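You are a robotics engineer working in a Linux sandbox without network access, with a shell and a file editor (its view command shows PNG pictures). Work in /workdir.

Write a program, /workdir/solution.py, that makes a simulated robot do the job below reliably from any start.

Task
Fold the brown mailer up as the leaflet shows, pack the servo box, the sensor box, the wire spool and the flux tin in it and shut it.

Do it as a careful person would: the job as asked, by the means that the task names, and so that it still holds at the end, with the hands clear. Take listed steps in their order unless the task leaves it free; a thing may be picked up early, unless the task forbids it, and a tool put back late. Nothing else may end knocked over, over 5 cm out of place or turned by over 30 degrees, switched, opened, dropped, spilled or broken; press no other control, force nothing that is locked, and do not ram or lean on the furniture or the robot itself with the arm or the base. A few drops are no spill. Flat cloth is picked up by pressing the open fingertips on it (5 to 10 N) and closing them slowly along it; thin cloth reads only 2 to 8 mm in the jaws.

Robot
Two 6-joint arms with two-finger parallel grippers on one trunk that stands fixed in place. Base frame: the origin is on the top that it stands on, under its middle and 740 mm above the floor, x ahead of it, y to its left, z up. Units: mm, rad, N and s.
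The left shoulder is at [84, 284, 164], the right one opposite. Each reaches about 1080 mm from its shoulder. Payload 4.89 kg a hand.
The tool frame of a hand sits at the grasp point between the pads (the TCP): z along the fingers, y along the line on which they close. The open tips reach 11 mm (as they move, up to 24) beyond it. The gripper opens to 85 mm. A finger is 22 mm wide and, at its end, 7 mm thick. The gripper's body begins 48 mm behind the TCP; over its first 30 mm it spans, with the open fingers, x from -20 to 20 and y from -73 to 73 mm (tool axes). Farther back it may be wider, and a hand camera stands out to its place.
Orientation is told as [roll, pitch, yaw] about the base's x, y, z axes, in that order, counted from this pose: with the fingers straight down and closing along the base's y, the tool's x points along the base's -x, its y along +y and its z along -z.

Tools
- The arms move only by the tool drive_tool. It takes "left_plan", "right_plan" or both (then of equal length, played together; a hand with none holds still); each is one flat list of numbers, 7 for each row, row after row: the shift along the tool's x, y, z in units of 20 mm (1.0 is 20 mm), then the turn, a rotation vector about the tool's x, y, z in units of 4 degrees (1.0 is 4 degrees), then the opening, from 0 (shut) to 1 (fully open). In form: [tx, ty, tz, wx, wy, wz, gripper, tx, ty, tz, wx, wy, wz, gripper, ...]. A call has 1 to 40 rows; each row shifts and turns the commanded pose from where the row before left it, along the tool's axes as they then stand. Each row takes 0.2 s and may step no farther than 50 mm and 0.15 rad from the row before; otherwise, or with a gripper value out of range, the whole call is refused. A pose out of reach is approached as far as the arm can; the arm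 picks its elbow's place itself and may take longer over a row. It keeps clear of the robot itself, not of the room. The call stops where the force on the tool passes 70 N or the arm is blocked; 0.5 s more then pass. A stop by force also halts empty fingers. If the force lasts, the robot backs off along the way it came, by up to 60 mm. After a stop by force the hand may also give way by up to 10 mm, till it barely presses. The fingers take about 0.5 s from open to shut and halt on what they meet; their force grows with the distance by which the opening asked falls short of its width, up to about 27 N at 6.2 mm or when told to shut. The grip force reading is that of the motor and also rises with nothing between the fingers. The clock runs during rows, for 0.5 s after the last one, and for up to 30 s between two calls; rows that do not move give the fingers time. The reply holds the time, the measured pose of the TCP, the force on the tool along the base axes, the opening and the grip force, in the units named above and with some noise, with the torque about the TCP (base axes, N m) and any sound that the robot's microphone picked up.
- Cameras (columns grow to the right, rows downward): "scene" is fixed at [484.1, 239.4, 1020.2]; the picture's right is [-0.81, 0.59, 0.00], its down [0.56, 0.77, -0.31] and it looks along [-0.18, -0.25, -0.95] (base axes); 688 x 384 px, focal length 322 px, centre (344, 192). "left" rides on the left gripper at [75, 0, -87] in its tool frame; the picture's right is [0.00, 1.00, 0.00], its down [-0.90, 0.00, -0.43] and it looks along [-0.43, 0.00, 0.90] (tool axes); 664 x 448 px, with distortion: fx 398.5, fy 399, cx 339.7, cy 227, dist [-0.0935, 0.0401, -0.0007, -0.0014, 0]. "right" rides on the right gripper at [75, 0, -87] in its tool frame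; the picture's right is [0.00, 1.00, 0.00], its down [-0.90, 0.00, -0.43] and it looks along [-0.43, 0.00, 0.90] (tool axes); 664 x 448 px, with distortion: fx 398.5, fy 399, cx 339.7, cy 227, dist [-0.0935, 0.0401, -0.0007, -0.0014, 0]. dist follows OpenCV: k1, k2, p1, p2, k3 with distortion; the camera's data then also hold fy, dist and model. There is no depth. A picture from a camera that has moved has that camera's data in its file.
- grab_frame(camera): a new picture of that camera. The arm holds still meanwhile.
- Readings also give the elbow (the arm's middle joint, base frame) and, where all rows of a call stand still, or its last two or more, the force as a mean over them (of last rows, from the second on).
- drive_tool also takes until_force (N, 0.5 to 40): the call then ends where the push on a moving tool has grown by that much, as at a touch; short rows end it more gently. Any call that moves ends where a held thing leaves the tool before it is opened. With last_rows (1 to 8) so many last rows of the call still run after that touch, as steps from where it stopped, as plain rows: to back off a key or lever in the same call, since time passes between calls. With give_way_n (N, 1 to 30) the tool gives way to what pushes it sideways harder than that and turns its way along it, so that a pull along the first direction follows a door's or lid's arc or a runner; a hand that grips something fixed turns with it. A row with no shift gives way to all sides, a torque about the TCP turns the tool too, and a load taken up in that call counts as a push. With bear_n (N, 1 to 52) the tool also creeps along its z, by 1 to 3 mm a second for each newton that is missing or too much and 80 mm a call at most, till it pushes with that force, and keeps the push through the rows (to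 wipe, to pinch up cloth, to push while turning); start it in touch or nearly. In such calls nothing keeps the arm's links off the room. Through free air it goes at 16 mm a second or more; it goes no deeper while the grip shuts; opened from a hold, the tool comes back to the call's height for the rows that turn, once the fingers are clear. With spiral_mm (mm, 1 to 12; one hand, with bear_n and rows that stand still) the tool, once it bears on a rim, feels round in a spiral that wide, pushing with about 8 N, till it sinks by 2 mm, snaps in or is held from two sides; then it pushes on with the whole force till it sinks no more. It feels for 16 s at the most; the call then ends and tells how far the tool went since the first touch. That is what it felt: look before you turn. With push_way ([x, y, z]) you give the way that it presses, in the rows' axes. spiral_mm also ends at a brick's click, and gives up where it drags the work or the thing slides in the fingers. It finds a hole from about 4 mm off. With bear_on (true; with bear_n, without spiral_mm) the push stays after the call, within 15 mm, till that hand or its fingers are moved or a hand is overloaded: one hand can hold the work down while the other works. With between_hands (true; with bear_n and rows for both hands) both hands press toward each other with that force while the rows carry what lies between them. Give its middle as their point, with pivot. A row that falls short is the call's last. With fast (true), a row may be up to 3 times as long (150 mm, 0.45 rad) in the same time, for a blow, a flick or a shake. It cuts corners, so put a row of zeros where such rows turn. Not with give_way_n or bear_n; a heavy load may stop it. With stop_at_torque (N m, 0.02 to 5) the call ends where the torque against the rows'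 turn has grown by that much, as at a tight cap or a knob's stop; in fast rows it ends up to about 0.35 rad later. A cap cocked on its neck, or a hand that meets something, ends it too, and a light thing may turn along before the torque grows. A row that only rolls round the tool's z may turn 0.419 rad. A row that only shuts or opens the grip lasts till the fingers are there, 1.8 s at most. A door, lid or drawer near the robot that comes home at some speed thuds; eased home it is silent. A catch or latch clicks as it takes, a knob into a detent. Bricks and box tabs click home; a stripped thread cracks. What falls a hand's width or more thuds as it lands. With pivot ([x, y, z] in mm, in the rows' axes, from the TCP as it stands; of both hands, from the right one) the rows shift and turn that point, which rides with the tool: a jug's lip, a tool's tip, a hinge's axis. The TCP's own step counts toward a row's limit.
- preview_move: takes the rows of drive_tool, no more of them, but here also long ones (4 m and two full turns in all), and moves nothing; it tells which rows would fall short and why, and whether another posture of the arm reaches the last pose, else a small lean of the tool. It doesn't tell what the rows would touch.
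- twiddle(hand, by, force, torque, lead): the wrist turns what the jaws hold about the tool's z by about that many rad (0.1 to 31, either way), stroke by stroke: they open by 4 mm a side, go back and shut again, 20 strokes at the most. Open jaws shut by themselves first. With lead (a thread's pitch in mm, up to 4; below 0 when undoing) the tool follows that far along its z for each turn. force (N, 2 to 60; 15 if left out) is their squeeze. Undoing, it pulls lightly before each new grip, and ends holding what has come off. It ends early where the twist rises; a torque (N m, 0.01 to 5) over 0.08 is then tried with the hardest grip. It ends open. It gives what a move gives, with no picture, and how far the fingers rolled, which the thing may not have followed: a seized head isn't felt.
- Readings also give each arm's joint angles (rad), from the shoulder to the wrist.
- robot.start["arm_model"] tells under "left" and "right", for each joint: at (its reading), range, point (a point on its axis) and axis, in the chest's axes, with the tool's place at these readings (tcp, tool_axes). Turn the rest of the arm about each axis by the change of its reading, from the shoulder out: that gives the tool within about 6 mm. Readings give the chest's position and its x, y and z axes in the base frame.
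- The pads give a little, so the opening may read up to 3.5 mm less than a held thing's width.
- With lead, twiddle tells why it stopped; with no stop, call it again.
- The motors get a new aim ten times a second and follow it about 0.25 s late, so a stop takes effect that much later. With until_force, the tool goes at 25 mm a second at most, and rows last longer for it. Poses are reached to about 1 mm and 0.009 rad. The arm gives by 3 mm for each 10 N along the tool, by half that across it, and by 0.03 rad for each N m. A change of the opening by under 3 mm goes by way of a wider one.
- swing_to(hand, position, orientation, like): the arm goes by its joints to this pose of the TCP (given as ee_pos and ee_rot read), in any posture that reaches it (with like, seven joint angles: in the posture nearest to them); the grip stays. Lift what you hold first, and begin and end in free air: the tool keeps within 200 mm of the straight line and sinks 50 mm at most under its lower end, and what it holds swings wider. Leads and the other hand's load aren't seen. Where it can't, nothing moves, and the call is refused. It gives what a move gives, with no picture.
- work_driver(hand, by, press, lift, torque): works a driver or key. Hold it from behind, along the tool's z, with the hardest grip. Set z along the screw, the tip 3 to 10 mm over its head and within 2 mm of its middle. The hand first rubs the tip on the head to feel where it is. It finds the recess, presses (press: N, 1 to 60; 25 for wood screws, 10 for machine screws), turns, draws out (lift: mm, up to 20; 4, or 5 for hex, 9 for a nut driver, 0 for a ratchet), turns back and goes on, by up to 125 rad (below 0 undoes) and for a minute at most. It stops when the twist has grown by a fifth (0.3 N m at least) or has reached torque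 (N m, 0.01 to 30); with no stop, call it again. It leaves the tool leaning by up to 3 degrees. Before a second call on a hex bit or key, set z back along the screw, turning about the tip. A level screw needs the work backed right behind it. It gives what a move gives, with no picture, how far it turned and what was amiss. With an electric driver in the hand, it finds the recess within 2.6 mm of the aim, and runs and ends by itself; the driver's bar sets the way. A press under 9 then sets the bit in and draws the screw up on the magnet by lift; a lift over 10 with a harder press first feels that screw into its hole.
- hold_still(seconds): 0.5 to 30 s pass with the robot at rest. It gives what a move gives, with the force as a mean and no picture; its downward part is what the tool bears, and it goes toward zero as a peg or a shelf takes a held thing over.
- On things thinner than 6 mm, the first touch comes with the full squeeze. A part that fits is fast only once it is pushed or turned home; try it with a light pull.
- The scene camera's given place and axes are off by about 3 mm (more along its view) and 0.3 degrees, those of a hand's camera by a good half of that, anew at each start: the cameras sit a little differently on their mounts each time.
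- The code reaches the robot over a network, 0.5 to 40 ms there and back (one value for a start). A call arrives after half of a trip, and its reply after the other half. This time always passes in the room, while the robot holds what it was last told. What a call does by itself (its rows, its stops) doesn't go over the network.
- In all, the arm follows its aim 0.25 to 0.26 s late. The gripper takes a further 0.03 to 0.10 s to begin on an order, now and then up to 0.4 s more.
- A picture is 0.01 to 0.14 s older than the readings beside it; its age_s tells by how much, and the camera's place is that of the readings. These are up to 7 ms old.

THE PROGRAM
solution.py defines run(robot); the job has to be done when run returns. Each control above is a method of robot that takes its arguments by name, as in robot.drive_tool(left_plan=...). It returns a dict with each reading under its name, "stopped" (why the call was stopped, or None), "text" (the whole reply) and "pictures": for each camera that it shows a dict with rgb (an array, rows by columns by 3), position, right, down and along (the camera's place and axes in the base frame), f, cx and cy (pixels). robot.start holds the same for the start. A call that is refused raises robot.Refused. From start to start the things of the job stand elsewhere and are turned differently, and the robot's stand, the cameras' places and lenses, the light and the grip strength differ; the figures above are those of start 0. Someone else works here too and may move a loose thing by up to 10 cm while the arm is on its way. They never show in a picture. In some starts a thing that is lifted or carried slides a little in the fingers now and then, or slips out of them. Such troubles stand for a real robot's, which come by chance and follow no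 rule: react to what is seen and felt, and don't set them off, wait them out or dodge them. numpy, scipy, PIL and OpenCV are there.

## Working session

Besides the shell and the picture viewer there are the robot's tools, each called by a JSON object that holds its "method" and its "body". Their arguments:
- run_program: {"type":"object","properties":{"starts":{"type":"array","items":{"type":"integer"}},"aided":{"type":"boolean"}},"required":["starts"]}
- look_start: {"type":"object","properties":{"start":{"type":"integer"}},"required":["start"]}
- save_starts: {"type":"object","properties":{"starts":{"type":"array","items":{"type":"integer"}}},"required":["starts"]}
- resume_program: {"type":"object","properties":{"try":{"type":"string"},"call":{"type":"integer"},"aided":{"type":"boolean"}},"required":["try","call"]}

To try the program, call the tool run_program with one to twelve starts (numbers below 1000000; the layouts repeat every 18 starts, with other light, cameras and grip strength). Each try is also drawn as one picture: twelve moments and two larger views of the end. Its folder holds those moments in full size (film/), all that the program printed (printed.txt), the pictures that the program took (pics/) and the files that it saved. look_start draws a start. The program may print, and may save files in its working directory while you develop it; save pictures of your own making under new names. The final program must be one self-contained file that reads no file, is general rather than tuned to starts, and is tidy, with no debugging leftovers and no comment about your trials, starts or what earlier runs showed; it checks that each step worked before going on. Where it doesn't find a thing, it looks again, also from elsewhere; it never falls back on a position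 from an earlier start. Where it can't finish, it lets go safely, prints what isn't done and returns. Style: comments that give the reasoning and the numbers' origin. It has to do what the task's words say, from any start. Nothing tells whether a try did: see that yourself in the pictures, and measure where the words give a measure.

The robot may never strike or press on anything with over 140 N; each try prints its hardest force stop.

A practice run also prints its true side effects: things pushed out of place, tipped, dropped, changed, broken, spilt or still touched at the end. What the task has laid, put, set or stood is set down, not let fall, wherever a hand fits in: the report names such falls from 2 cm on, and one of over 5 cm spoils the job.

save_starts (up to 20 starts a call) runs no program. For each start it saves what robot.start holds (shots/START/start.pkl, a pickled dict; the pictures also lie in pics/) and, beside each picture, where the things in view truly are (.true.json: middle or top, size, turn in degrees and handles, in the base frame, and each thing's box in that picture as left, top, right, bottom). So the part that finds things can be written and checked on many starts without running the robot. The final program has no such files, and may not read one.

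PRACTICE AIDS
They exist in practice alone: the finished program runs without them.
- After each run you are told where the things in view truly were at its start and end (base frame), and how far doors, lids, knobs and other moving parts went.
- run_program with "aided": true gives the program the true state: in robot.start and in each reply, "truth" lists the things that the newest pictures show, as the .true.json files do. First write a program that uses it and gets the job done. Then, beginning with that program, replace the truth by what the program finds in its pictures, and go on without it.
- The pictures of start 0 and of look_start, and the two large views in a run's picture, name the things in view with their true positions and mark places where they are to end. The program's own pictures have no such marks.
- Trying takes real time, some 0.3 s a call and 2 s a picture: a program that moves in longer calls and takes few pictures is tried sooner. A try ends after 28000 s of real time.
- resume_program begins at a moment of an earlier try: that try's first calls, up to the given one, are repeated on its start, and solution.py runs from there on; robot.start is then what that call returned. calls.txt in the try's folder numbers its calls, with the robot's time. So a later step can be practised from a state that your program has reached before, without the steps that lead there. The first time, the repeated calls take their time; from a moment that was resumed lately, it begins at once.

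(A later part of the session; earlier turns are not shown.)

{"method": "run_program", "body": {"starts": [2], "aided": true}}

```text
start 2: the program crashed; ended at 127 s after 58 calls; force stops 0; side effects: mailer is still touched; picture: runs/018_start2/film.png
truly, at the start (base frame, mm): brown mailer middle [323.0, -148.0, 2.0], turned 96.0 degrees; servo box middle [182.0, 310.0, 17.0], turned -95.0 degrees; brown mailer inside top [319.0, -149.0, 3.0], turned 96.0 degrees; sensor box middle [282.0, 203.0, 17.0], turned -105.0 degrees; wire spool middle [168.0, 221.0, 17.0], turned -99.0 degrees; flux tin middle [296.0, 292.0, 17.0], turned -79.0 degrees; packing board middle [234.0, 256.0, 4.0], turned -99.0 degrees; brown mailer right front ear middle [395.0, -26.0, 2.0], turned to -0.0 degrees (shut 90.0, open 0.0); brown mailer front wall middle [408.0, -140.0, 2.0], turned to -0.0 degrees (shut 90.0, open 0.0); brown mailer left front ear middle [418.0, -254.0, 2.0], turned to -0.0 degrees (shut 90.0, open 0.0); brown mailer right outer wall middle [311.0, -26.0, 2.0], turned to -0.0 degrees (shut 90.0, open 0.0); brown mailer right wall top middle [308.0, 6.0, 2.0], turned to 0.0 degrees (shut 90.0, open 0.0); brown mailer right inner wall middle [305.0, 38.0, 2.0], turned to 0.0 degrees (shut 90.0, open 0.0); brown mailer left outer wall middle [335.0, -270.0, 2.0], turned to -0.0 degrees (shut 90.0, open 0.0); brown mailer left wall top middle [338.0, -302.0, 2.0], turned to 0.0 degrees (shut 90.0, open 0.0); brown mailer right back ear middle [228.0, -42.0, 2.0], turned to 0.0 degrees (shut 90.0, open 0.0)
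truly, at the end (base frame, mm): brown mailer middle [333.0, -149.0, 2.0], turned 96.0 degrees; servo box middle [182.0, 310.0, 17.0], turned -95.0 degrees; sensor box middle [282.0, 203.0, 17.0], turned -105.0 degrees; wire spool middle [168.0, 221.0, 17.0], turned -99.0 degrees; flux tin middle [296.0, 292.0, 17.0], turned -79.0 degrees; brown mailer left outer wall middle [346.0, -271.0, 2.0], turned to 0.7 degrees (shut 90.0, open 0.0); brown mailer front wall middle [396.0, -143.0, 30.0], turned to 77.0 degrees (shut 90.0, open 0.0); brown mailer left front ear middle [407.0, -257.0, 28.0], turned to 0.0 degrees (shut 90.0, open 0.0); brown mailer back wall middle [248.0, -158.0, 2.0], turned to 0.3 degrees (shut 90.0, open 0.0); brown mailer left wall top middle [349.0, -303.0, 2.0], turned to -0.1 degrees (shut 90.0, open 0.0); brown mailer tuck flap middle [85.0, -175.0, 2.0], turned to 1.0 degrees (shut 90.0, open 0.0); brown mailer left inner wall middle [352.0, -335.0, 3.0], turned to -0.0 degrees (shut 90.0, open 0.0); brown mailer lid middle [165.0, -167.0, 2.0], turned to -0.4 degrees (shut 90.0, open 0.0); brown mailer left lid wing middle [174.0, -269.0, 2.0], turned to 0.1 degrees (shut 90.0, open 0.0); brown mailer right outer wall middle [321.0, -28.0, 2.0], turned to 0.5 degrees (shut 90.0, open 0.0); brown mailer right front ear middle [384.0, -29.0, 29.0], turned to -0.0 degrees (shut 90.0, open 0.0)
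truly, parts that move: brown mailer right front ear turns from 90 (shut) to 0 (open) degrees: -0 at the start, -0 to -0 on the way, -0 at the end; brown mailer front wall turns from 90 (shut) to 0 (open) degrees: -0 at the start, -0 to 131.6 on the way, 77 at the end; brown mailer left front ear turns from 90 (shut) to 0 (open) degrees: -0 at the start, -0 to -0 on the way, 0 at the end; brown mailer right outer wall turns from 90 (shut) to 0 (open) degrees: -0 at the start, -0 to 0.5 on the way, 0.5 at the end; brown mailer right wall top turns from 90 (shut) to 0 (open) degrees: 0 at the start, 0 to 0 on the way, -0 at the end; brown mailer right inner wall turns from 90 (shut) to 0 (open) degrees: 0 at the start, 0 to 0 on the way, -0 at the end; brown mailer left outer wall turns from 90 (shut) to 0 (open) degrees: -0 at the start, -0 to 0.7 on the way, 0.7 at the end; brown mailer left wall top turns from 90 (shut) to 0 (open) degrees: 0 at the start, -0.1 to 0 on the way, -0.1 at the end
truth [323.0, -148.0, 2.0] 96.0 
== STAGE front 1
task 40 40 772 0.3s 1.1s (np.float64(0.0), 'left', array([  32. , -105.9,   68.8]), array([   0.,    0., -100.]), (array([-54.,   0.,  23.]), array([   0.,    0., -100.])))
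truth [323.0, -148.0, 2.0] 96.0 
truth [321.0, -148.0, 2.0] 97.0 front=21
task 72 72 255 0.4s 0.9s (np.float64(-0.7), 'right', array([ -50. , -125.1,   30.5]), array([ -0. ,  25.9, -96.6]), (array([54., 28., 23.]), array([   0.,    0., -100.])))
truth [321.0, -148.0, 2.0] 97.0 front=21
truth [321.0, -149.0, 2.0] 96.0 front=77
== STAGE back 39
task 30 30 625 0.3s 0.9s (np.float64(-1.0), 'right', array([  4.9, 266.7,  68.2]), array([-20.8,   0. , -97.8]), (array([-54.,   0.,  23.]), array([   0.,    0., -100.])))
truth [321.0, -149.0, 2.0] 96.0 front=77
 #48 r t112 [  4.6 291.4  33. ] F [ 0.  -0.1 -0.1] w0.1 front=77 m [0. 0. 2.] 96.0 0  
 #49 r t114 [  4.6 291.9  24. ] F [-1.7  0.7  5.2] w0.1 front=77 m [0. 0. 2.] 96.0 0  
 #50 r t115 [  5.9 287.4  24. ] F [-0.2  4.1  7.4] w0.1 front=77 m [0. 0. 2.] 96.0 0  
 #51 r t116 [  5.9 286.4  24.1] F [ 1.5 10.8  8.3] w0.1 front=77 m [0. 0. 2.] 96.0 0  
 #52 r t118 [  5.9 286.3  24.1] F [ 1.5 11.   8.2] w0.1 front=77 m [0. 0. 2.] 96.0 0  
 #53 r t119 [  5.9 286.3  24.1] F [ 1.2 10.6  8.3] w0.1 front=77 m [-0.1 -1.   2. ] 96.0 0  
 #54 r t120 [  5.6 286.1  24.1] F [ 3.5 10.7  7.5] w0.1 front=77 m [-0.1 -1.   2. ] 96.0 0  
 #55 r t121 [  5.5 285.9  24.1] F [ 4.1 11.5  7.4] w0.1 front=77 m [-0.1 -1.   2. ] 96.0 0  
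 #56 r t125 [  5.2 267.7  65.5] F [ 3.9 17.7  3.3] w0.1 front=77 lid=10 tuck=12 o-=0 m [ -1.3 -11.9   2. ] 96.0 0  
 #57 r t127 [  3.2 287.2 110.6] F [-0.1  0.5 -0.4] w0.1 front=77 tuck=1 o-=0 m [ -1.3 -11.9   2. ] 96.0 0  
truth [333.0, -149.0, 2.0] 96.0 front=77 tuck=1 o-=0
task 36 0 0 0.2s 0.0s None
Traceback (most recent call last):
  File "solution.py", line 990, in run
    do(b,back_pushes(F(),132),'push',SD,dwell=8)
    ~~^^^^^^^^^^^^^^^^^^^^^^^^^^^^^^^^^^^^^^^^^^
  File "solution.py", line 966, in do
    hand,move=b.prepare(task); truth_mailer(b,[hand] if LOOK else []); spy.log=LOG
              ~~~~~~~~~^^^^^^
  File "solution.py", line 867, in prepare
    raise Trouble("the hands cannot get at the mailer")
<run_path>.Trouble: the hands cannot get at the mailer
```

```bash
cd /workdir; ls; cat build.sh; wc -l src/*.py dev/*.py
```

```text
__pycache__
build.sh
dev
geo.py
pics
runs
shots
solution.py
src
start0
tab.py
tri.py
#!/bin/sh
# build.sh [experiment [try-folder mark]]
cd /workdir
if [ -n "$1" ]; then
  if [ -n "$2" ]; then F=$(find runs/$2* -name "mark_$3.txt" | head -1); R="RESUME=$(cat $F)"; echo $F $(grep -o "'call': [0-9]*" $F); else R="RESUME=None"; fi
  (cat src/*.py; echo "$R"; cat dev/x0.py dev/$1.py) > solution.py
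else cat src/*.py > solution.py; fi; python3 -m py_compile solution.py
   47 src/10_math.py
  125 src/20_arm.py
  112 src/30_mailer.py
   90 src/40_plan.py
   85 src/50_robot.py
  297 src/60_moves.py
  158 src/70_work.py
   85 dev/base0.py
   19 dev/chk1.py
   13 dev/chk2.py
   23 dev/draw.py
    4 dev/dry.py
   19 dev/e1.py
   15 dev/e10.py
   24 dev/e2.py
   27 dev/e3.py
   30 dev/e4.py
   24 dev/e5.py
   17 dev/e6.py
   31 dev/e7.py
   27 dev/e8.py
   23 dev/e9.py
   21 dev/fake.py
   31 dev/kin.py
   27 dev/t1.py
   11 dev/t2.py
   17 dev/v1.py
   21 dev/v2.py
   26 dev/viz.py
   64 dev/x0.py
    7 dev/x1.py
   27 dev/x2.py
 1547 total
```

```bash
cd /workdir; cat src/10_math.py src/20_arm.py src/30_mailer.py
```

```text
import itertools

import cv2
import numpy as np
from scipy import ndimage
from scipy.sparse.csgraph import dijkstra
from scipy.spatial.transform import Rotation

# Units: mm, N, s; angles of hinges and tool leans in degrees, all others in rad.
EX, EY, EZ = np.eye(3)
HANDS = ("left", "right")
OTHER = {"left": "right", "right": "left"}
TOOL_DOWN = np.diag([-1.0, 1.0, -1.0])  # the tool's axes at roll = pitch = yaw = 0


class Trouble(Exception):
    """A step cannot be done, or did not work."""


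def unit(v):
    v = np.asarray(v, float)
    return v / np.linalg.norm(v, axis=-1, keepdims=True)


def length(v):
    return np.sqrt(np.einsum("...i,...i", v, v))


def turn(axis, degrees):
    return Rotation.from_rotvec(np.asarray(axis, float) * np.radians(degrees)).as_matrix()


def heading(degrees):
    return np.array([np.cos(np.radians(degrees)), np.sin(np.radians(degrees)), 0.0])


def wrap(degrees, period=360.0):
    return (degrees + period / 2) % period - period / 2


def tool_axes(camera_side, lean=0.0, lean_side=0.0):
    """Axes of a tool that points down with its camera toward one heading, and whose
    wrist is then leant by so many degrees toward another."""
    x = heading(camera_side)
    upright = np.column_stack([x, np.cross(-EZ, x), -EZ])
    return turn(np.cross(EZ, heading(lean_side)), lean) @ upright


# ---------------------------------------------------------------------------- the arms
# Link lengths and joint ranges are those of robot.start["arm_model"]. The left arm is
# the right one's mirror image, so the formulas are written for the right one.
ARM_BASE = np.array([60.0, -420.0, 164.0])
UPPER_ARM, FOREARM, SIDE_STEP, WRIST_STEP, WRIST_TO_TCP = 425.0, 392.0, 134.0, 100.0, 242.0
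JOINT_RANGE = np.array([[-2.967, 2.967], [-1.658, 1.954], [0.035, 2.862],
                        [-1.151, 4.764], [-2.967, 2.967], [-3.054, 3.054]])
MIRROR = {"right": np.ones(3), "left": np.array([1.0, -1.0, 1.0])}
FULL_OPENING = 85.0


def _arm_plane(q1):
    zero = np.zeros_like(q1)
    return (np.stack([np.cos(q1), np.sin(q1), zero], -1),
            np.stack([-np.sin(q1), np.cos(q1), zero], -1))


def _dot(a, b):
    return np.einsum("...i,...i", a, b)


def inverse_kinematics(hand, p, R):
    """Joint angles (elbow up) for arrays of TCP poses, and the slack that is left to the
    nearest joint stop or stretched posture (rad; below 0 if the pose is out of reach)."""
    m = MIRROR[hand]
    x, z = R[..., 0] * m, R[..., 2] * m
    w = p * m - WRIST_TO_TCP * z - ARM_BASE
    radius = np.hypot(w[..., 0], w[..., 1])
    q1 = np.arctan2(w[..., 1], w[..., 0]) - np.arcsin(SIDE_STEP / np.maximum(radius, 140))
    out, side = _arm_plane(q1)
    q5 = np.arccos(np.clip(_dot(z, side), -1, 1))
    pitch = np.arctan2(-_dot(z, out), -z[..., 2])
    step = out * np.cos(pitch)[..., None] - EZ * np.sin(pitch)[..., None]
    q6 = np.arctan2(_dot(x, np.cross(step, z)), -_dot(x, step))
    a, b = _dot(w - WRIST_STEP * step, out), (w - WRIST_STEP * step)[..., 2]
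    cos3 = (a * a + b * b - UPPER_ARM ** 2 - FOREARM ** 2) / (2 * UPPER_ARM * FOREARM)
    q3 = np.arccos(np.clip(cos3, -1, 1))
    q2 = np.arctan2(a, b) - np.arctan2(FOREARM * np.sin(q3), UPPER_ARM + FOREARM * np.cos(q3))
    q = np.stack([q1, q2, q3, q2 + q3 - pitch, q5, q6], -1)
    return q, np.minimum(joint_slack(q), (radius - 175) / 100)


def joint_slack(q):
    stops = np.minimum(q - JOINT_RANGE[:, 0], JOINT_RANGE[:, 1] - q).min(-1) - 0.06
    # With a straight elbow or wrist small tool steps need fast joints.
    singular = np.minimum(q[..., 2] - 0.4, 1.2 - np.abs(q[..., 4] - np.pi / 2))
    return np.minimum(stops, singular)


# The links are wrapped in balls: (link, place along it from 0 to 1, radius).
LINK_BALLS = ([("foot", t, 72) for t in (0.15, 0.55, 1)] + [("shoulder", t, 64) for t in (0.5, 1.1)]
              + [("upper", t, 52) for t in np.linspace(0.15, 0.85, 6)]
              + [("elbow", t, 60) for t in (-0.1, 0.45, 0.9)]
              + [("fore", t, 42) for t in np.linspace(0.15, 0.87, 7)]
              + [("wrist1", t, 45) for t in (-0.12, 0.45, 1)]
              + [("wrist2", t, 45) for t in (-0.25, 0.4, 1)]
              + [("flange", t, 44) for t in (-0.15, 0.5)])
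LINK_RADII = np.array([r for _, _, r in LINK_BALLS], float)
LINK_NAMES = np.array([name for name, _, _ in LINK_BALLS])
LOW_LINKS = np.isin(LINK_NAMES, ("foot", "shoulder", "upper"))
FIXED_LINKS = LINK_NAMES == "foot"
WRIST_LINKS = np.isin(LINK_NAMES, ("wrist1", "wrist2", "flange"))


def forward_kinematics(hand, q):
    """TCP position, tool axes and the centres of the link balls for arrays of joint angles."""
    q1, q2, q3, q4, q5, q6 = (q[..., i, None] for i in range(6))
    out, side = _arm_plane(q[..., 0])
    pitch = q2 + q3 - q4
    step = out * np.cos(pitch) - EZ * np.sin(pitch)
    z = side * np.cos(q5) - (out * np.sin(pitch) + EZ * np.cos(pitch)) * np.sin(q5)
    x = np.cross(step, z) * np.sin(q6) - step * np.cos(q6)
    base = ARM_BASE + 0 * out
    shoulder = base + 138 * side
    upper_end = shoulder + UPPER_ARM * (out * np.sin(q2) + EZ * np.cos(q2))
    elbow = upper_end - 131 * side
    wrist1 = elbow + FOREARM * (out * np.sin(q2 + q3) + EZ * np.cos(q2 + q3))
    wrist2 = wrist1 + 127 * side
    wrist3 = wrist2 + WRIST_STEP * step
    ends = {"foot": (base * [1, 1, 0], base), "shoulder": (base, shoulder),
            "upper": (shoulder, upper_end), "elbow": (upper_end, elbow), "fore": (elbow, wrist1),
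            "wrist1": (wrist1, wrist2), "wrist2": (wrist2, wrist3), "flange": (wrist3, wrist3 + 100 * z)}
    balls = np.stack([ends[n][0] * (1 - t) + ends[n][1] * t for n, t, _ in LINK_BALLS], -2)
    m = MIRROR[hand]
    x, z, p = x * m, z * m, (wrist3 + WRIST_TO_TCP * z) * m
    return p, np.stack([x, np.cross(z, x), z], -1), balls * m


def tip_reach(opening):
    """How far the fingertips stand beyond the TCP: they swing on links 57 mm long, from
    11 mm when open to 24 mm when shut."""
    return 10.9 + (np.sqrt(57.15 ** 2 - (opening / 2 - 4.9) ** 2) - 43.04) * 0.942


PAD_BALLS = 12  # the first balls of the gripper are its pads, which are meant to touch things


def gripper_balls(opening):
    """Centres (tool axes) and radii of balls that wrap the gripper and its camera."""
    y, e = opening / 2, tip_reach(opening)
    swing = 0.8 * (1 - opening / FULL_OPENING)
    knuckle = np.array([0, 30.6 + 31.5 * np.cos(swing), -84 + 28 * np.sin(swing), 14])
    heel = np.array([0, y + 24, e - 58, 13])
    finger = [(x, y + dy, e - back, r) for dy, back, r in ((3, 4.5, 4.5), (7, 15, 7), (7, 30, 8))
              for x in (r - 11, 11 - r)]
    finger += [(0, y + 15, e - 47, 13.5), heel, (heel + knuckle) / 2, knuckle]
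    finger += [(x, (y + 21) / 2, (e - 122) / 2, 12) for x in (-8, 8)] + [(0, 22, -84, 20)]
    balls = [(x, s * across, z, r) for x, across, z, r in finger for s in (-1, 1)]
    balls += [(0, 0, -68, 18), (0, 0, -120, 41), (0, 0, -160, 42), (-40, 0, -92, 21), (-40, 0, -112, 21),
              (80, 0, -92, 23), (52, 0, -112, 15)]
    balls = np.array(balls, float)
    return balls[:, :3], balls[:, 3]


def place_gripper(p, R, opening):
    centres, radii = gripper_balls(opening)
    return p[..., None, :] + np.einsum("...ij,kj->...ki", R, centres), radii


def ball_gap(a, ra, b, rb):
    """Least gap between two sets of balls (their leading dimensions broadcast)."""
    squares = _dot(a, a)[..., :, None] + _dot(b, b)[..., None, :] - 2 * a @ np.swapaxes(b, -1, -2)
    return (np.sqrt(np.maximum(squares, 0)) - ra[:, None] - rb).min((-1, -2))


# ---------------------------------------------------------------------------- the mailer
class Slab:
    """A convex outline in the x-y plane of a frame, so thick to either side."""

    def __init__(self, origin, axes, outline, half):
        self.origin, self.axes, self.half = np.asarray(origin, float), axes, half
        self.outline = np.asarray(outline, float)
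        edges = np.roll(self.outline, -1, 0) - self.outline
        normals = unit(edges[:, ::-1] * [1, -1])
        if normals[0] @ (self.outline[0] - self.outline.mean(0)) < 0:
            normals = -normals
        self.normals, self.offsets = normals, _dot(normals, self.outline)

    def at(self, x, y, z=0.0):
        return self.origin + self.axes @ [x, y, z]

    def corners(self, z=0.0):
        return self.origin + self.outline @ self.axes[:, :2].T + z * self.axes[:, 2]

    def distance(self, points):
        local = (points - self.origin) @ self.axes
        beside = (local[..., :2] @ self.normals.T - self.offsets).max(-1)
        above = np.abs(local[..., 2]) - self.half
        return np.hypot(np.maximum(beside, 0), np.maximum(above, 0)) + np.minimum(np.maximum(beside, above), 0)


def rectangle(x0, x1, y0, y1):
    return [(x0, y0), (x1, y0), (x1, y1), (x0, y1)]


def slab_gap(slabs, centres, radii):
    gap = np.full(centres.shape[:-2], 1e3)
    for slab in slabs:
        gap = np.minimum(gap, (slab.distance(centres) - radii).min(-1))
    return gap


# The blank, as measured in the hand cameras' pictures. Its frame has the origin under the
# middle of the floor panel, x along the long side and y toward the lid.
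CARD = 3.0
WALL_Y, SIDE_X, EAR_X, WING_X = 56.4, 93.2, 90.0, 82.0
WALL_HEIGHT = 58.1
LID_Y, TUCK_Y, TUCK_END = 114.4, 224.1, 277.0
TOP_X, INNER_X, INNER_END = 151.3, 158.2, 214.0
DOUBLE_WALL_X = SIDE_X - (INNER_X - TOP_X) / 2
SIDES = (1, -1)


def _panels():
    """name: (parent, a point of its crease, the way it points from there, outline)."""
    tuck = [(78, TUCK_Y), (78, 255), (75, 266), (67, 274), (56, TUCK_END)]
    panels = {
        "floor": (None, (0, 0), (0, 1), rectangle(-SIDE_X, SIDE_X, -WALL_Y, WALL_Y)),
        "front": ("floor", (0, -WALL_Y), (0, -1), rectangle(-EAR_X, EAR_X, -WALL_Y - WALL_HEIGHT, -WALL_Y)),
        "back": ("floor", (0, WALL_Y), (0, 1), rectangle(-EAR_X, EAR_X, WALL_Y, LID_Y)),
        "lid": ("back", (0, LID_Y), (0, 1), rectangle(-83, 83, LID_Y, TUCK_Y)),
        "tuck": ("lid", (0, TUCK_Y), (0, 1), tuck + [(-x, y) for x, y in tuck[::-1]]),
    }
    ear = np.array([(EAR_X, 60), (141.5, 60), (141.5, 97), (117, 111), (EAR_X, 112)])
    wing = np.array([(WING_X, 116), (100, 123), (110, 131), (120, 143), (132, 165), (132, 202), (WING_X, 219)])
    inner = np.array([(INNER_X, -54), (INNER_END, -51), (INNER_END, 51), (INNER_X, 54)])
    for s in SIDES:
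        flip = np.array([s, 1])
        panels["front ear", s] = ("front", (s * EAR_X, -86), (s, 0), ear * flip * [1, -1])
        panels["back ear", s] = ("back", (s * EAR_X, 86), (s, 0), ear * flip)
        panels["wing", s] = ("lid", (s * WING_X, 180), (s, 0), wing * flip)
        panels["outer", s] = ("floor", (s * SIDE_X, 0), (s, 0), rectangle(SIDE_X, TOP_X, -58, 58) * flip)
        panels["top", s] = (("outer", s), (s * TOP_X, 0), (s, 0), rectangle(TOP_X, INNER_X, -54, 54) * flip)
        panels["inner", s] = (("top", s), (s * INNER_X, 0), (s, 0), inner * flip)
    return panels


PANELS = _panels()
FLAT = {name: 0.0 for name in PANELS}


def fold_up(folds, origin=np.zeros(3), axes=np.eye(3)):
    """The panels as slabs for these crease angles. Each slab keeps the flat blank's x and y
    as its own coordinates, and its z points out of the card's inner face."""
    slabs = {}
    for name, (parent, crease, way, outline) in PANELS.items():
        if parent is None:
            slabs[name] = Slab(origin + axes[:, 2] * CARD / 2, axes, outline, CARD / 2)
        else:
            R = slabs[parent].axes @ turn((way[1], -way[0], 0), folds[name])
            slabs[name] = Slab(slabs[parent].at(*crease) - R @ [*crease, 0], R, outline, CARD / 2)
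    return slabs


class Mailer:
    """Where the mailer stands on the table, and how far each crease is folded."""

    def __init__(self, x, y, yaw, folds=FLAT):
        self.origin, self.yaw, self.folds = np.array([x, y, 0.0]), yaw, dict(folds)
        self.axes = turn(EZ, yaw)

    def moved(self, x, y, yaw):
        return Mailer(x, y, yaw, self.folds)

    def folded(self, changes):
        return Mailer(*self.origin[:2], self.yaw, {**self.folds, **changes})

    def slabs(self):
        return fold_up(self.folds, self.origin, self.axes)

    def to_base(self, p, R):
        return self.origin + p @ self.axes.T, self.axes @ R

    def from_base(self, p):
        return (p - self.origin) @ self.axes
```

```bash
cd /workdir; cat src/40_plan.py src/50_robot.py
```

```text
# ---------------------------------------------------------------------------- keeping clear
# Gaps to be kept (mm). The robot stops an arm short of its own parts, so these need more
# room than the contact alone would.
ROOM_GAP, CARD_GAP, SELF_GAP, HANDS_GAP = 15.0, 3.0, 25.0, 14.0

# The camera mast between the arms: a foot, a bracket and a pole that leans backward.
MAST = np.array([(0, 0, 20, 54), (0, 0, 60, 40), (-60, 0, 95, 32), (-20, 0, 95, 32), (25, 0, 95, 32)]
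                + [(-12 - 0.245 * h, 0, 110 + h, 24) for h in range(0, 800, 32)], float)


class Room:
    """The table top (an outline at z = 0) and the slabs that stand round and on it."""

    def __init__(self, table, walls, things):
        self.table, self.walls, self.things = table, walls, things

    def arm_slack(self, hand, q, opening):
        """By how much arrays of postures keep more than the due gaps to the room and to the
        arm's own links (mm); also their balls, those of the gripper first."""
        p, R, links = forward_kinematics(hand, q)
        grip, grip_radii = place_gripper(p, R, opening)
        balls, radii = np.concatenate([grip, links], -2), np.r_[grip_radii, LINK_RADII]
        none = np.zeros(len(grip_radii), bool)
        moving, low, far = ~np.r_[none, FIXED_LINKS], np.r_[none, LOW_LINKS], np.r_[~none, WRIST_LINKS]
        moving_balls, moving_radii = balls[..., moving, :], radii[moving]
        slack = np.minimum.reduce([
            slab_gap(self.walls, moving_balls, moving_radii) - ROOM_GAP,
            slab_gap(self.things, moving_balls, moving_radii) - ROOM_GAP / 2,
            (moving_balls[..., 2] - moving_radii)[..., PAD_BALLS:].min(-1) - CARD_GAP,
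            ball_gap(moving_balls, moving_radii, MAST[:, :3], MAST[:, 3]) - ROOM_GAP,
            ball_gap(balls[..., far, :], radii[far], balls[..., low, :], radii[low]) - SELF_GAP,
            100 * joint_slack(q)])
        return slack, balls, radii

    def pose_slack(self, hand, p, R, opening):
        q, reach = inverse_kinematics(hand, p, R)
        slack, balls, radii = self.arm_slack(hand, q, opening)
        return np.minimum(slack, 100 * reach), q, balls, radii


# Roughly how far (mm) the outermost part moves when each joint turns by 1 rad.
JOINT_SWEEP = np.array([700.0, 750, 550, 300, 260, 110])


def joint_line(a, b, spacing):
    steps = int(np.ceil(length((b - a) * JOINT_SWEEP) / spacing)) + 1
    return a + np.linspace(0, 1, steps + 1)[:, None] * (b - a)


def find_path(hand, start, goal, slack_of):
    """Postures from start to goal, joined by straight lines in joint space, along which
    slack_of stays positive; None if there are none. A lazy road map: the shortest chain of
    random stopovers is tried, and its blocked legs are struck out."""
    ends = np.array([start, goal])
    end_slack = np.minimum(slack_of(ends) - 1, 0)

    def clear(a, b):
        line = joint_line(a, b, 14)
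        # An end that is in a tight spot may be left or entered as long as it gets no tighter.
        near = length((line[:, None] - ends) * JOINT_SWEEP) < 150
        return bool(np.all(slack_of(line) >= (near * end_slack).min(1)))

    if clear(start, goal):
        return [start, goal]
    rng = np.random.default_rng(0)
    for count, spread in ((120, 1.0), (300, 2.0)):
        p, R, _ = forward_kinematics(hand, start + rng.uniform(-0.3, 1.3, (count, 1)).clip(0, 1) * (goal - start))
        p = p + rng.normal(size=(count, 3)) * 60 * spread + EZ * rng.uniform(0, 200, (count, 1))
        R = Rotation.from_rotvec(rng.normal(size=(count, 3)) * 0.15 * spread).as_matrix() @ R
        q, reach = inverse_kinematics(hand, p, R)
        nodes = np.vstack([ends, q[(reach > 0) & (slack_of(q) > 5)]])
        cost = length((nodes[:, None] - nodes) * JOINT_SWEEP) + 60
        tried = set()
        for _ in range(250):
            before = dijkstra(cost, indices=1, return_predecessors=True)[1]
            if before[0] < 0:
                break
            chain = [0]
            while chain[-1] != 1:
                chain.append(before[chain[-1]])
            for i, j in zip(chain, chain[1:]):
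                if (i, j) not in tried and not clear(nodes[i], nodes[j]):
                    cost[i, j] = cost[j, i] = 0
                    break
                tried.add((i, j))
            else:
                return list(nodes[chain])
    return None


# ---------------------------------------------------------------------------- driving
class Arms:
    """The robot's controls in terms of poses in the base frame.

    drive_tool's rows step on from the pose last commanded, not from the measured one, so
    that pose is kept here; its distance from the measured one is what loads a contact."""

    def __init__(self, robot):
        self.robot, self.reply = robot, robot.start
        self.aim = {hand: self.pose(hand) for hand in HANDS}
        self.opening = {hand: min(self.width(hand), FULL_OPENING) for hand in HANDS}

    def pose(self, hand):
        R = Rotation.from_euler("xyz", self.reply[hand + "_ee_rot"]).as_matrix() @ TOOL_DOWN
        return np.array(self.reply[hand + "_ee_pos"], float), R

    def joints(self, hand):
        return np.delete(self.reply[hand + "_joint angles"], 2)  # the third of the seven is a dummy

    def width(self, hand):
        return self.reply[hand + "_gripper_width"]

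    def force(self, hand):
        return np.array(self.reply.get(hand + "_mean force", self.reply[hand + "_force"]), float)

    def balls(self, hand):
        p, R, links = forward_kinematics(hand, self.joints(hand))
        grip, radii = place_gripper(p, R, min(self.width(hand), FULL_OPENING))
        return np.vstack([grip, links]), np.r_[radii, LINK_RADII]

    def drive(self, hand, poses, opening=None, step=45.0, rest=0, **options):
        """Go through the poses in straight lines, in rows of at most step mm, then stand
        for so many rows. Returns whether a touch that was asked for ended the move."""
        if opening is not None:
            self.opening[hand] = float(np.clip(opening, 0, FULL_OPENING))
        grip = self.opening[hand] / FULL_OPENING
        p, R = self.aim[hand]
        rows, aims = [], []
        for q, Q in poses:
            twist = Rotation.from_matrix(R.T @ Q).as_rotvec()
            # Rows may be 50 mm and 0.15 rad long; slow rows also turn slowly.
            count = int(np.ceil(max(length(q - p) / step, length(twist) / min(0.14, 0.03 + step / 100), 1e-6)))
            shift, twist = (q - p) / count, twist / count
            for _ in range(count):
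                rows.append([*(R.T @ shift / 20), *(np.degrees(twist) / 4), grip])
                p, R = p + shift, R @ Rotation.from_rotvec(twist).as_matrix()
                aims.append((p, R))
        rows += [[0.0] * 6 + [grip]] * rest
        aims += [(p, R)] * rest
        for first in range(0, len(rows), 40):
            batch = rows[first:first + 40]
            self.reply = self.robot.drive_tool(**{hand + "_plan": [float(x) for row in batch for x in row]}, **options)
            self.aim[hand] = aims[first + len(batch) - 1]
            stopped = self.reply["stopped"]
            if stopped or length(self.pose(hand)[0] - self.aim[hand][0]) > 16:
                self.aim[hand] = self.pose(hand)
                if stopped and "as much as was asked" in stopped:
                    return True
                raise Trouble(f"the {hand} arm did not get through: {stopped or 'it fell short'}")
        return False

    def shift(self, hand, by, **options):
        p, R = self.aim[hand]
        return self.drive(hand, [(p + by, R)], **options)

    def follow(self, hand, path, opening=None, step=45.0):
        """Drive along a path of postures."""
        poses = []
        for a, b in zip(path, path[1:]):
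            p, R, _ = forward_kinematics(hand, joint_line(a, b, 5))
            turned = Rotation.from_matrix(np.swapaxes(R[:-1], 1, 2) @ R[1:]).magnitude()
            rows = np.r_[0, np.cumsum(np.maximum(length(np.diff(p, axis=0)) / (0.88 * step), turned / 0.12))]
            marks = np.searchsorted(rows, np.linspace(0, rows[-1], int(rows[-1]) + 2)[1:] - 1e-9)
            poses += [(p[i], R[i]) for i in marks]
        self.drive(hand, poses, opening, step)

    def wait(self, seconds):
        while seconds >= 0.5:
            self.reply = self.robot.hold_still(seconds=min(seconds, 30.0))
            seconds -= 30.0

    def picture(self, camera):
        return self.robot.grab_frame(camera=camera)["pictures"][camera]
```

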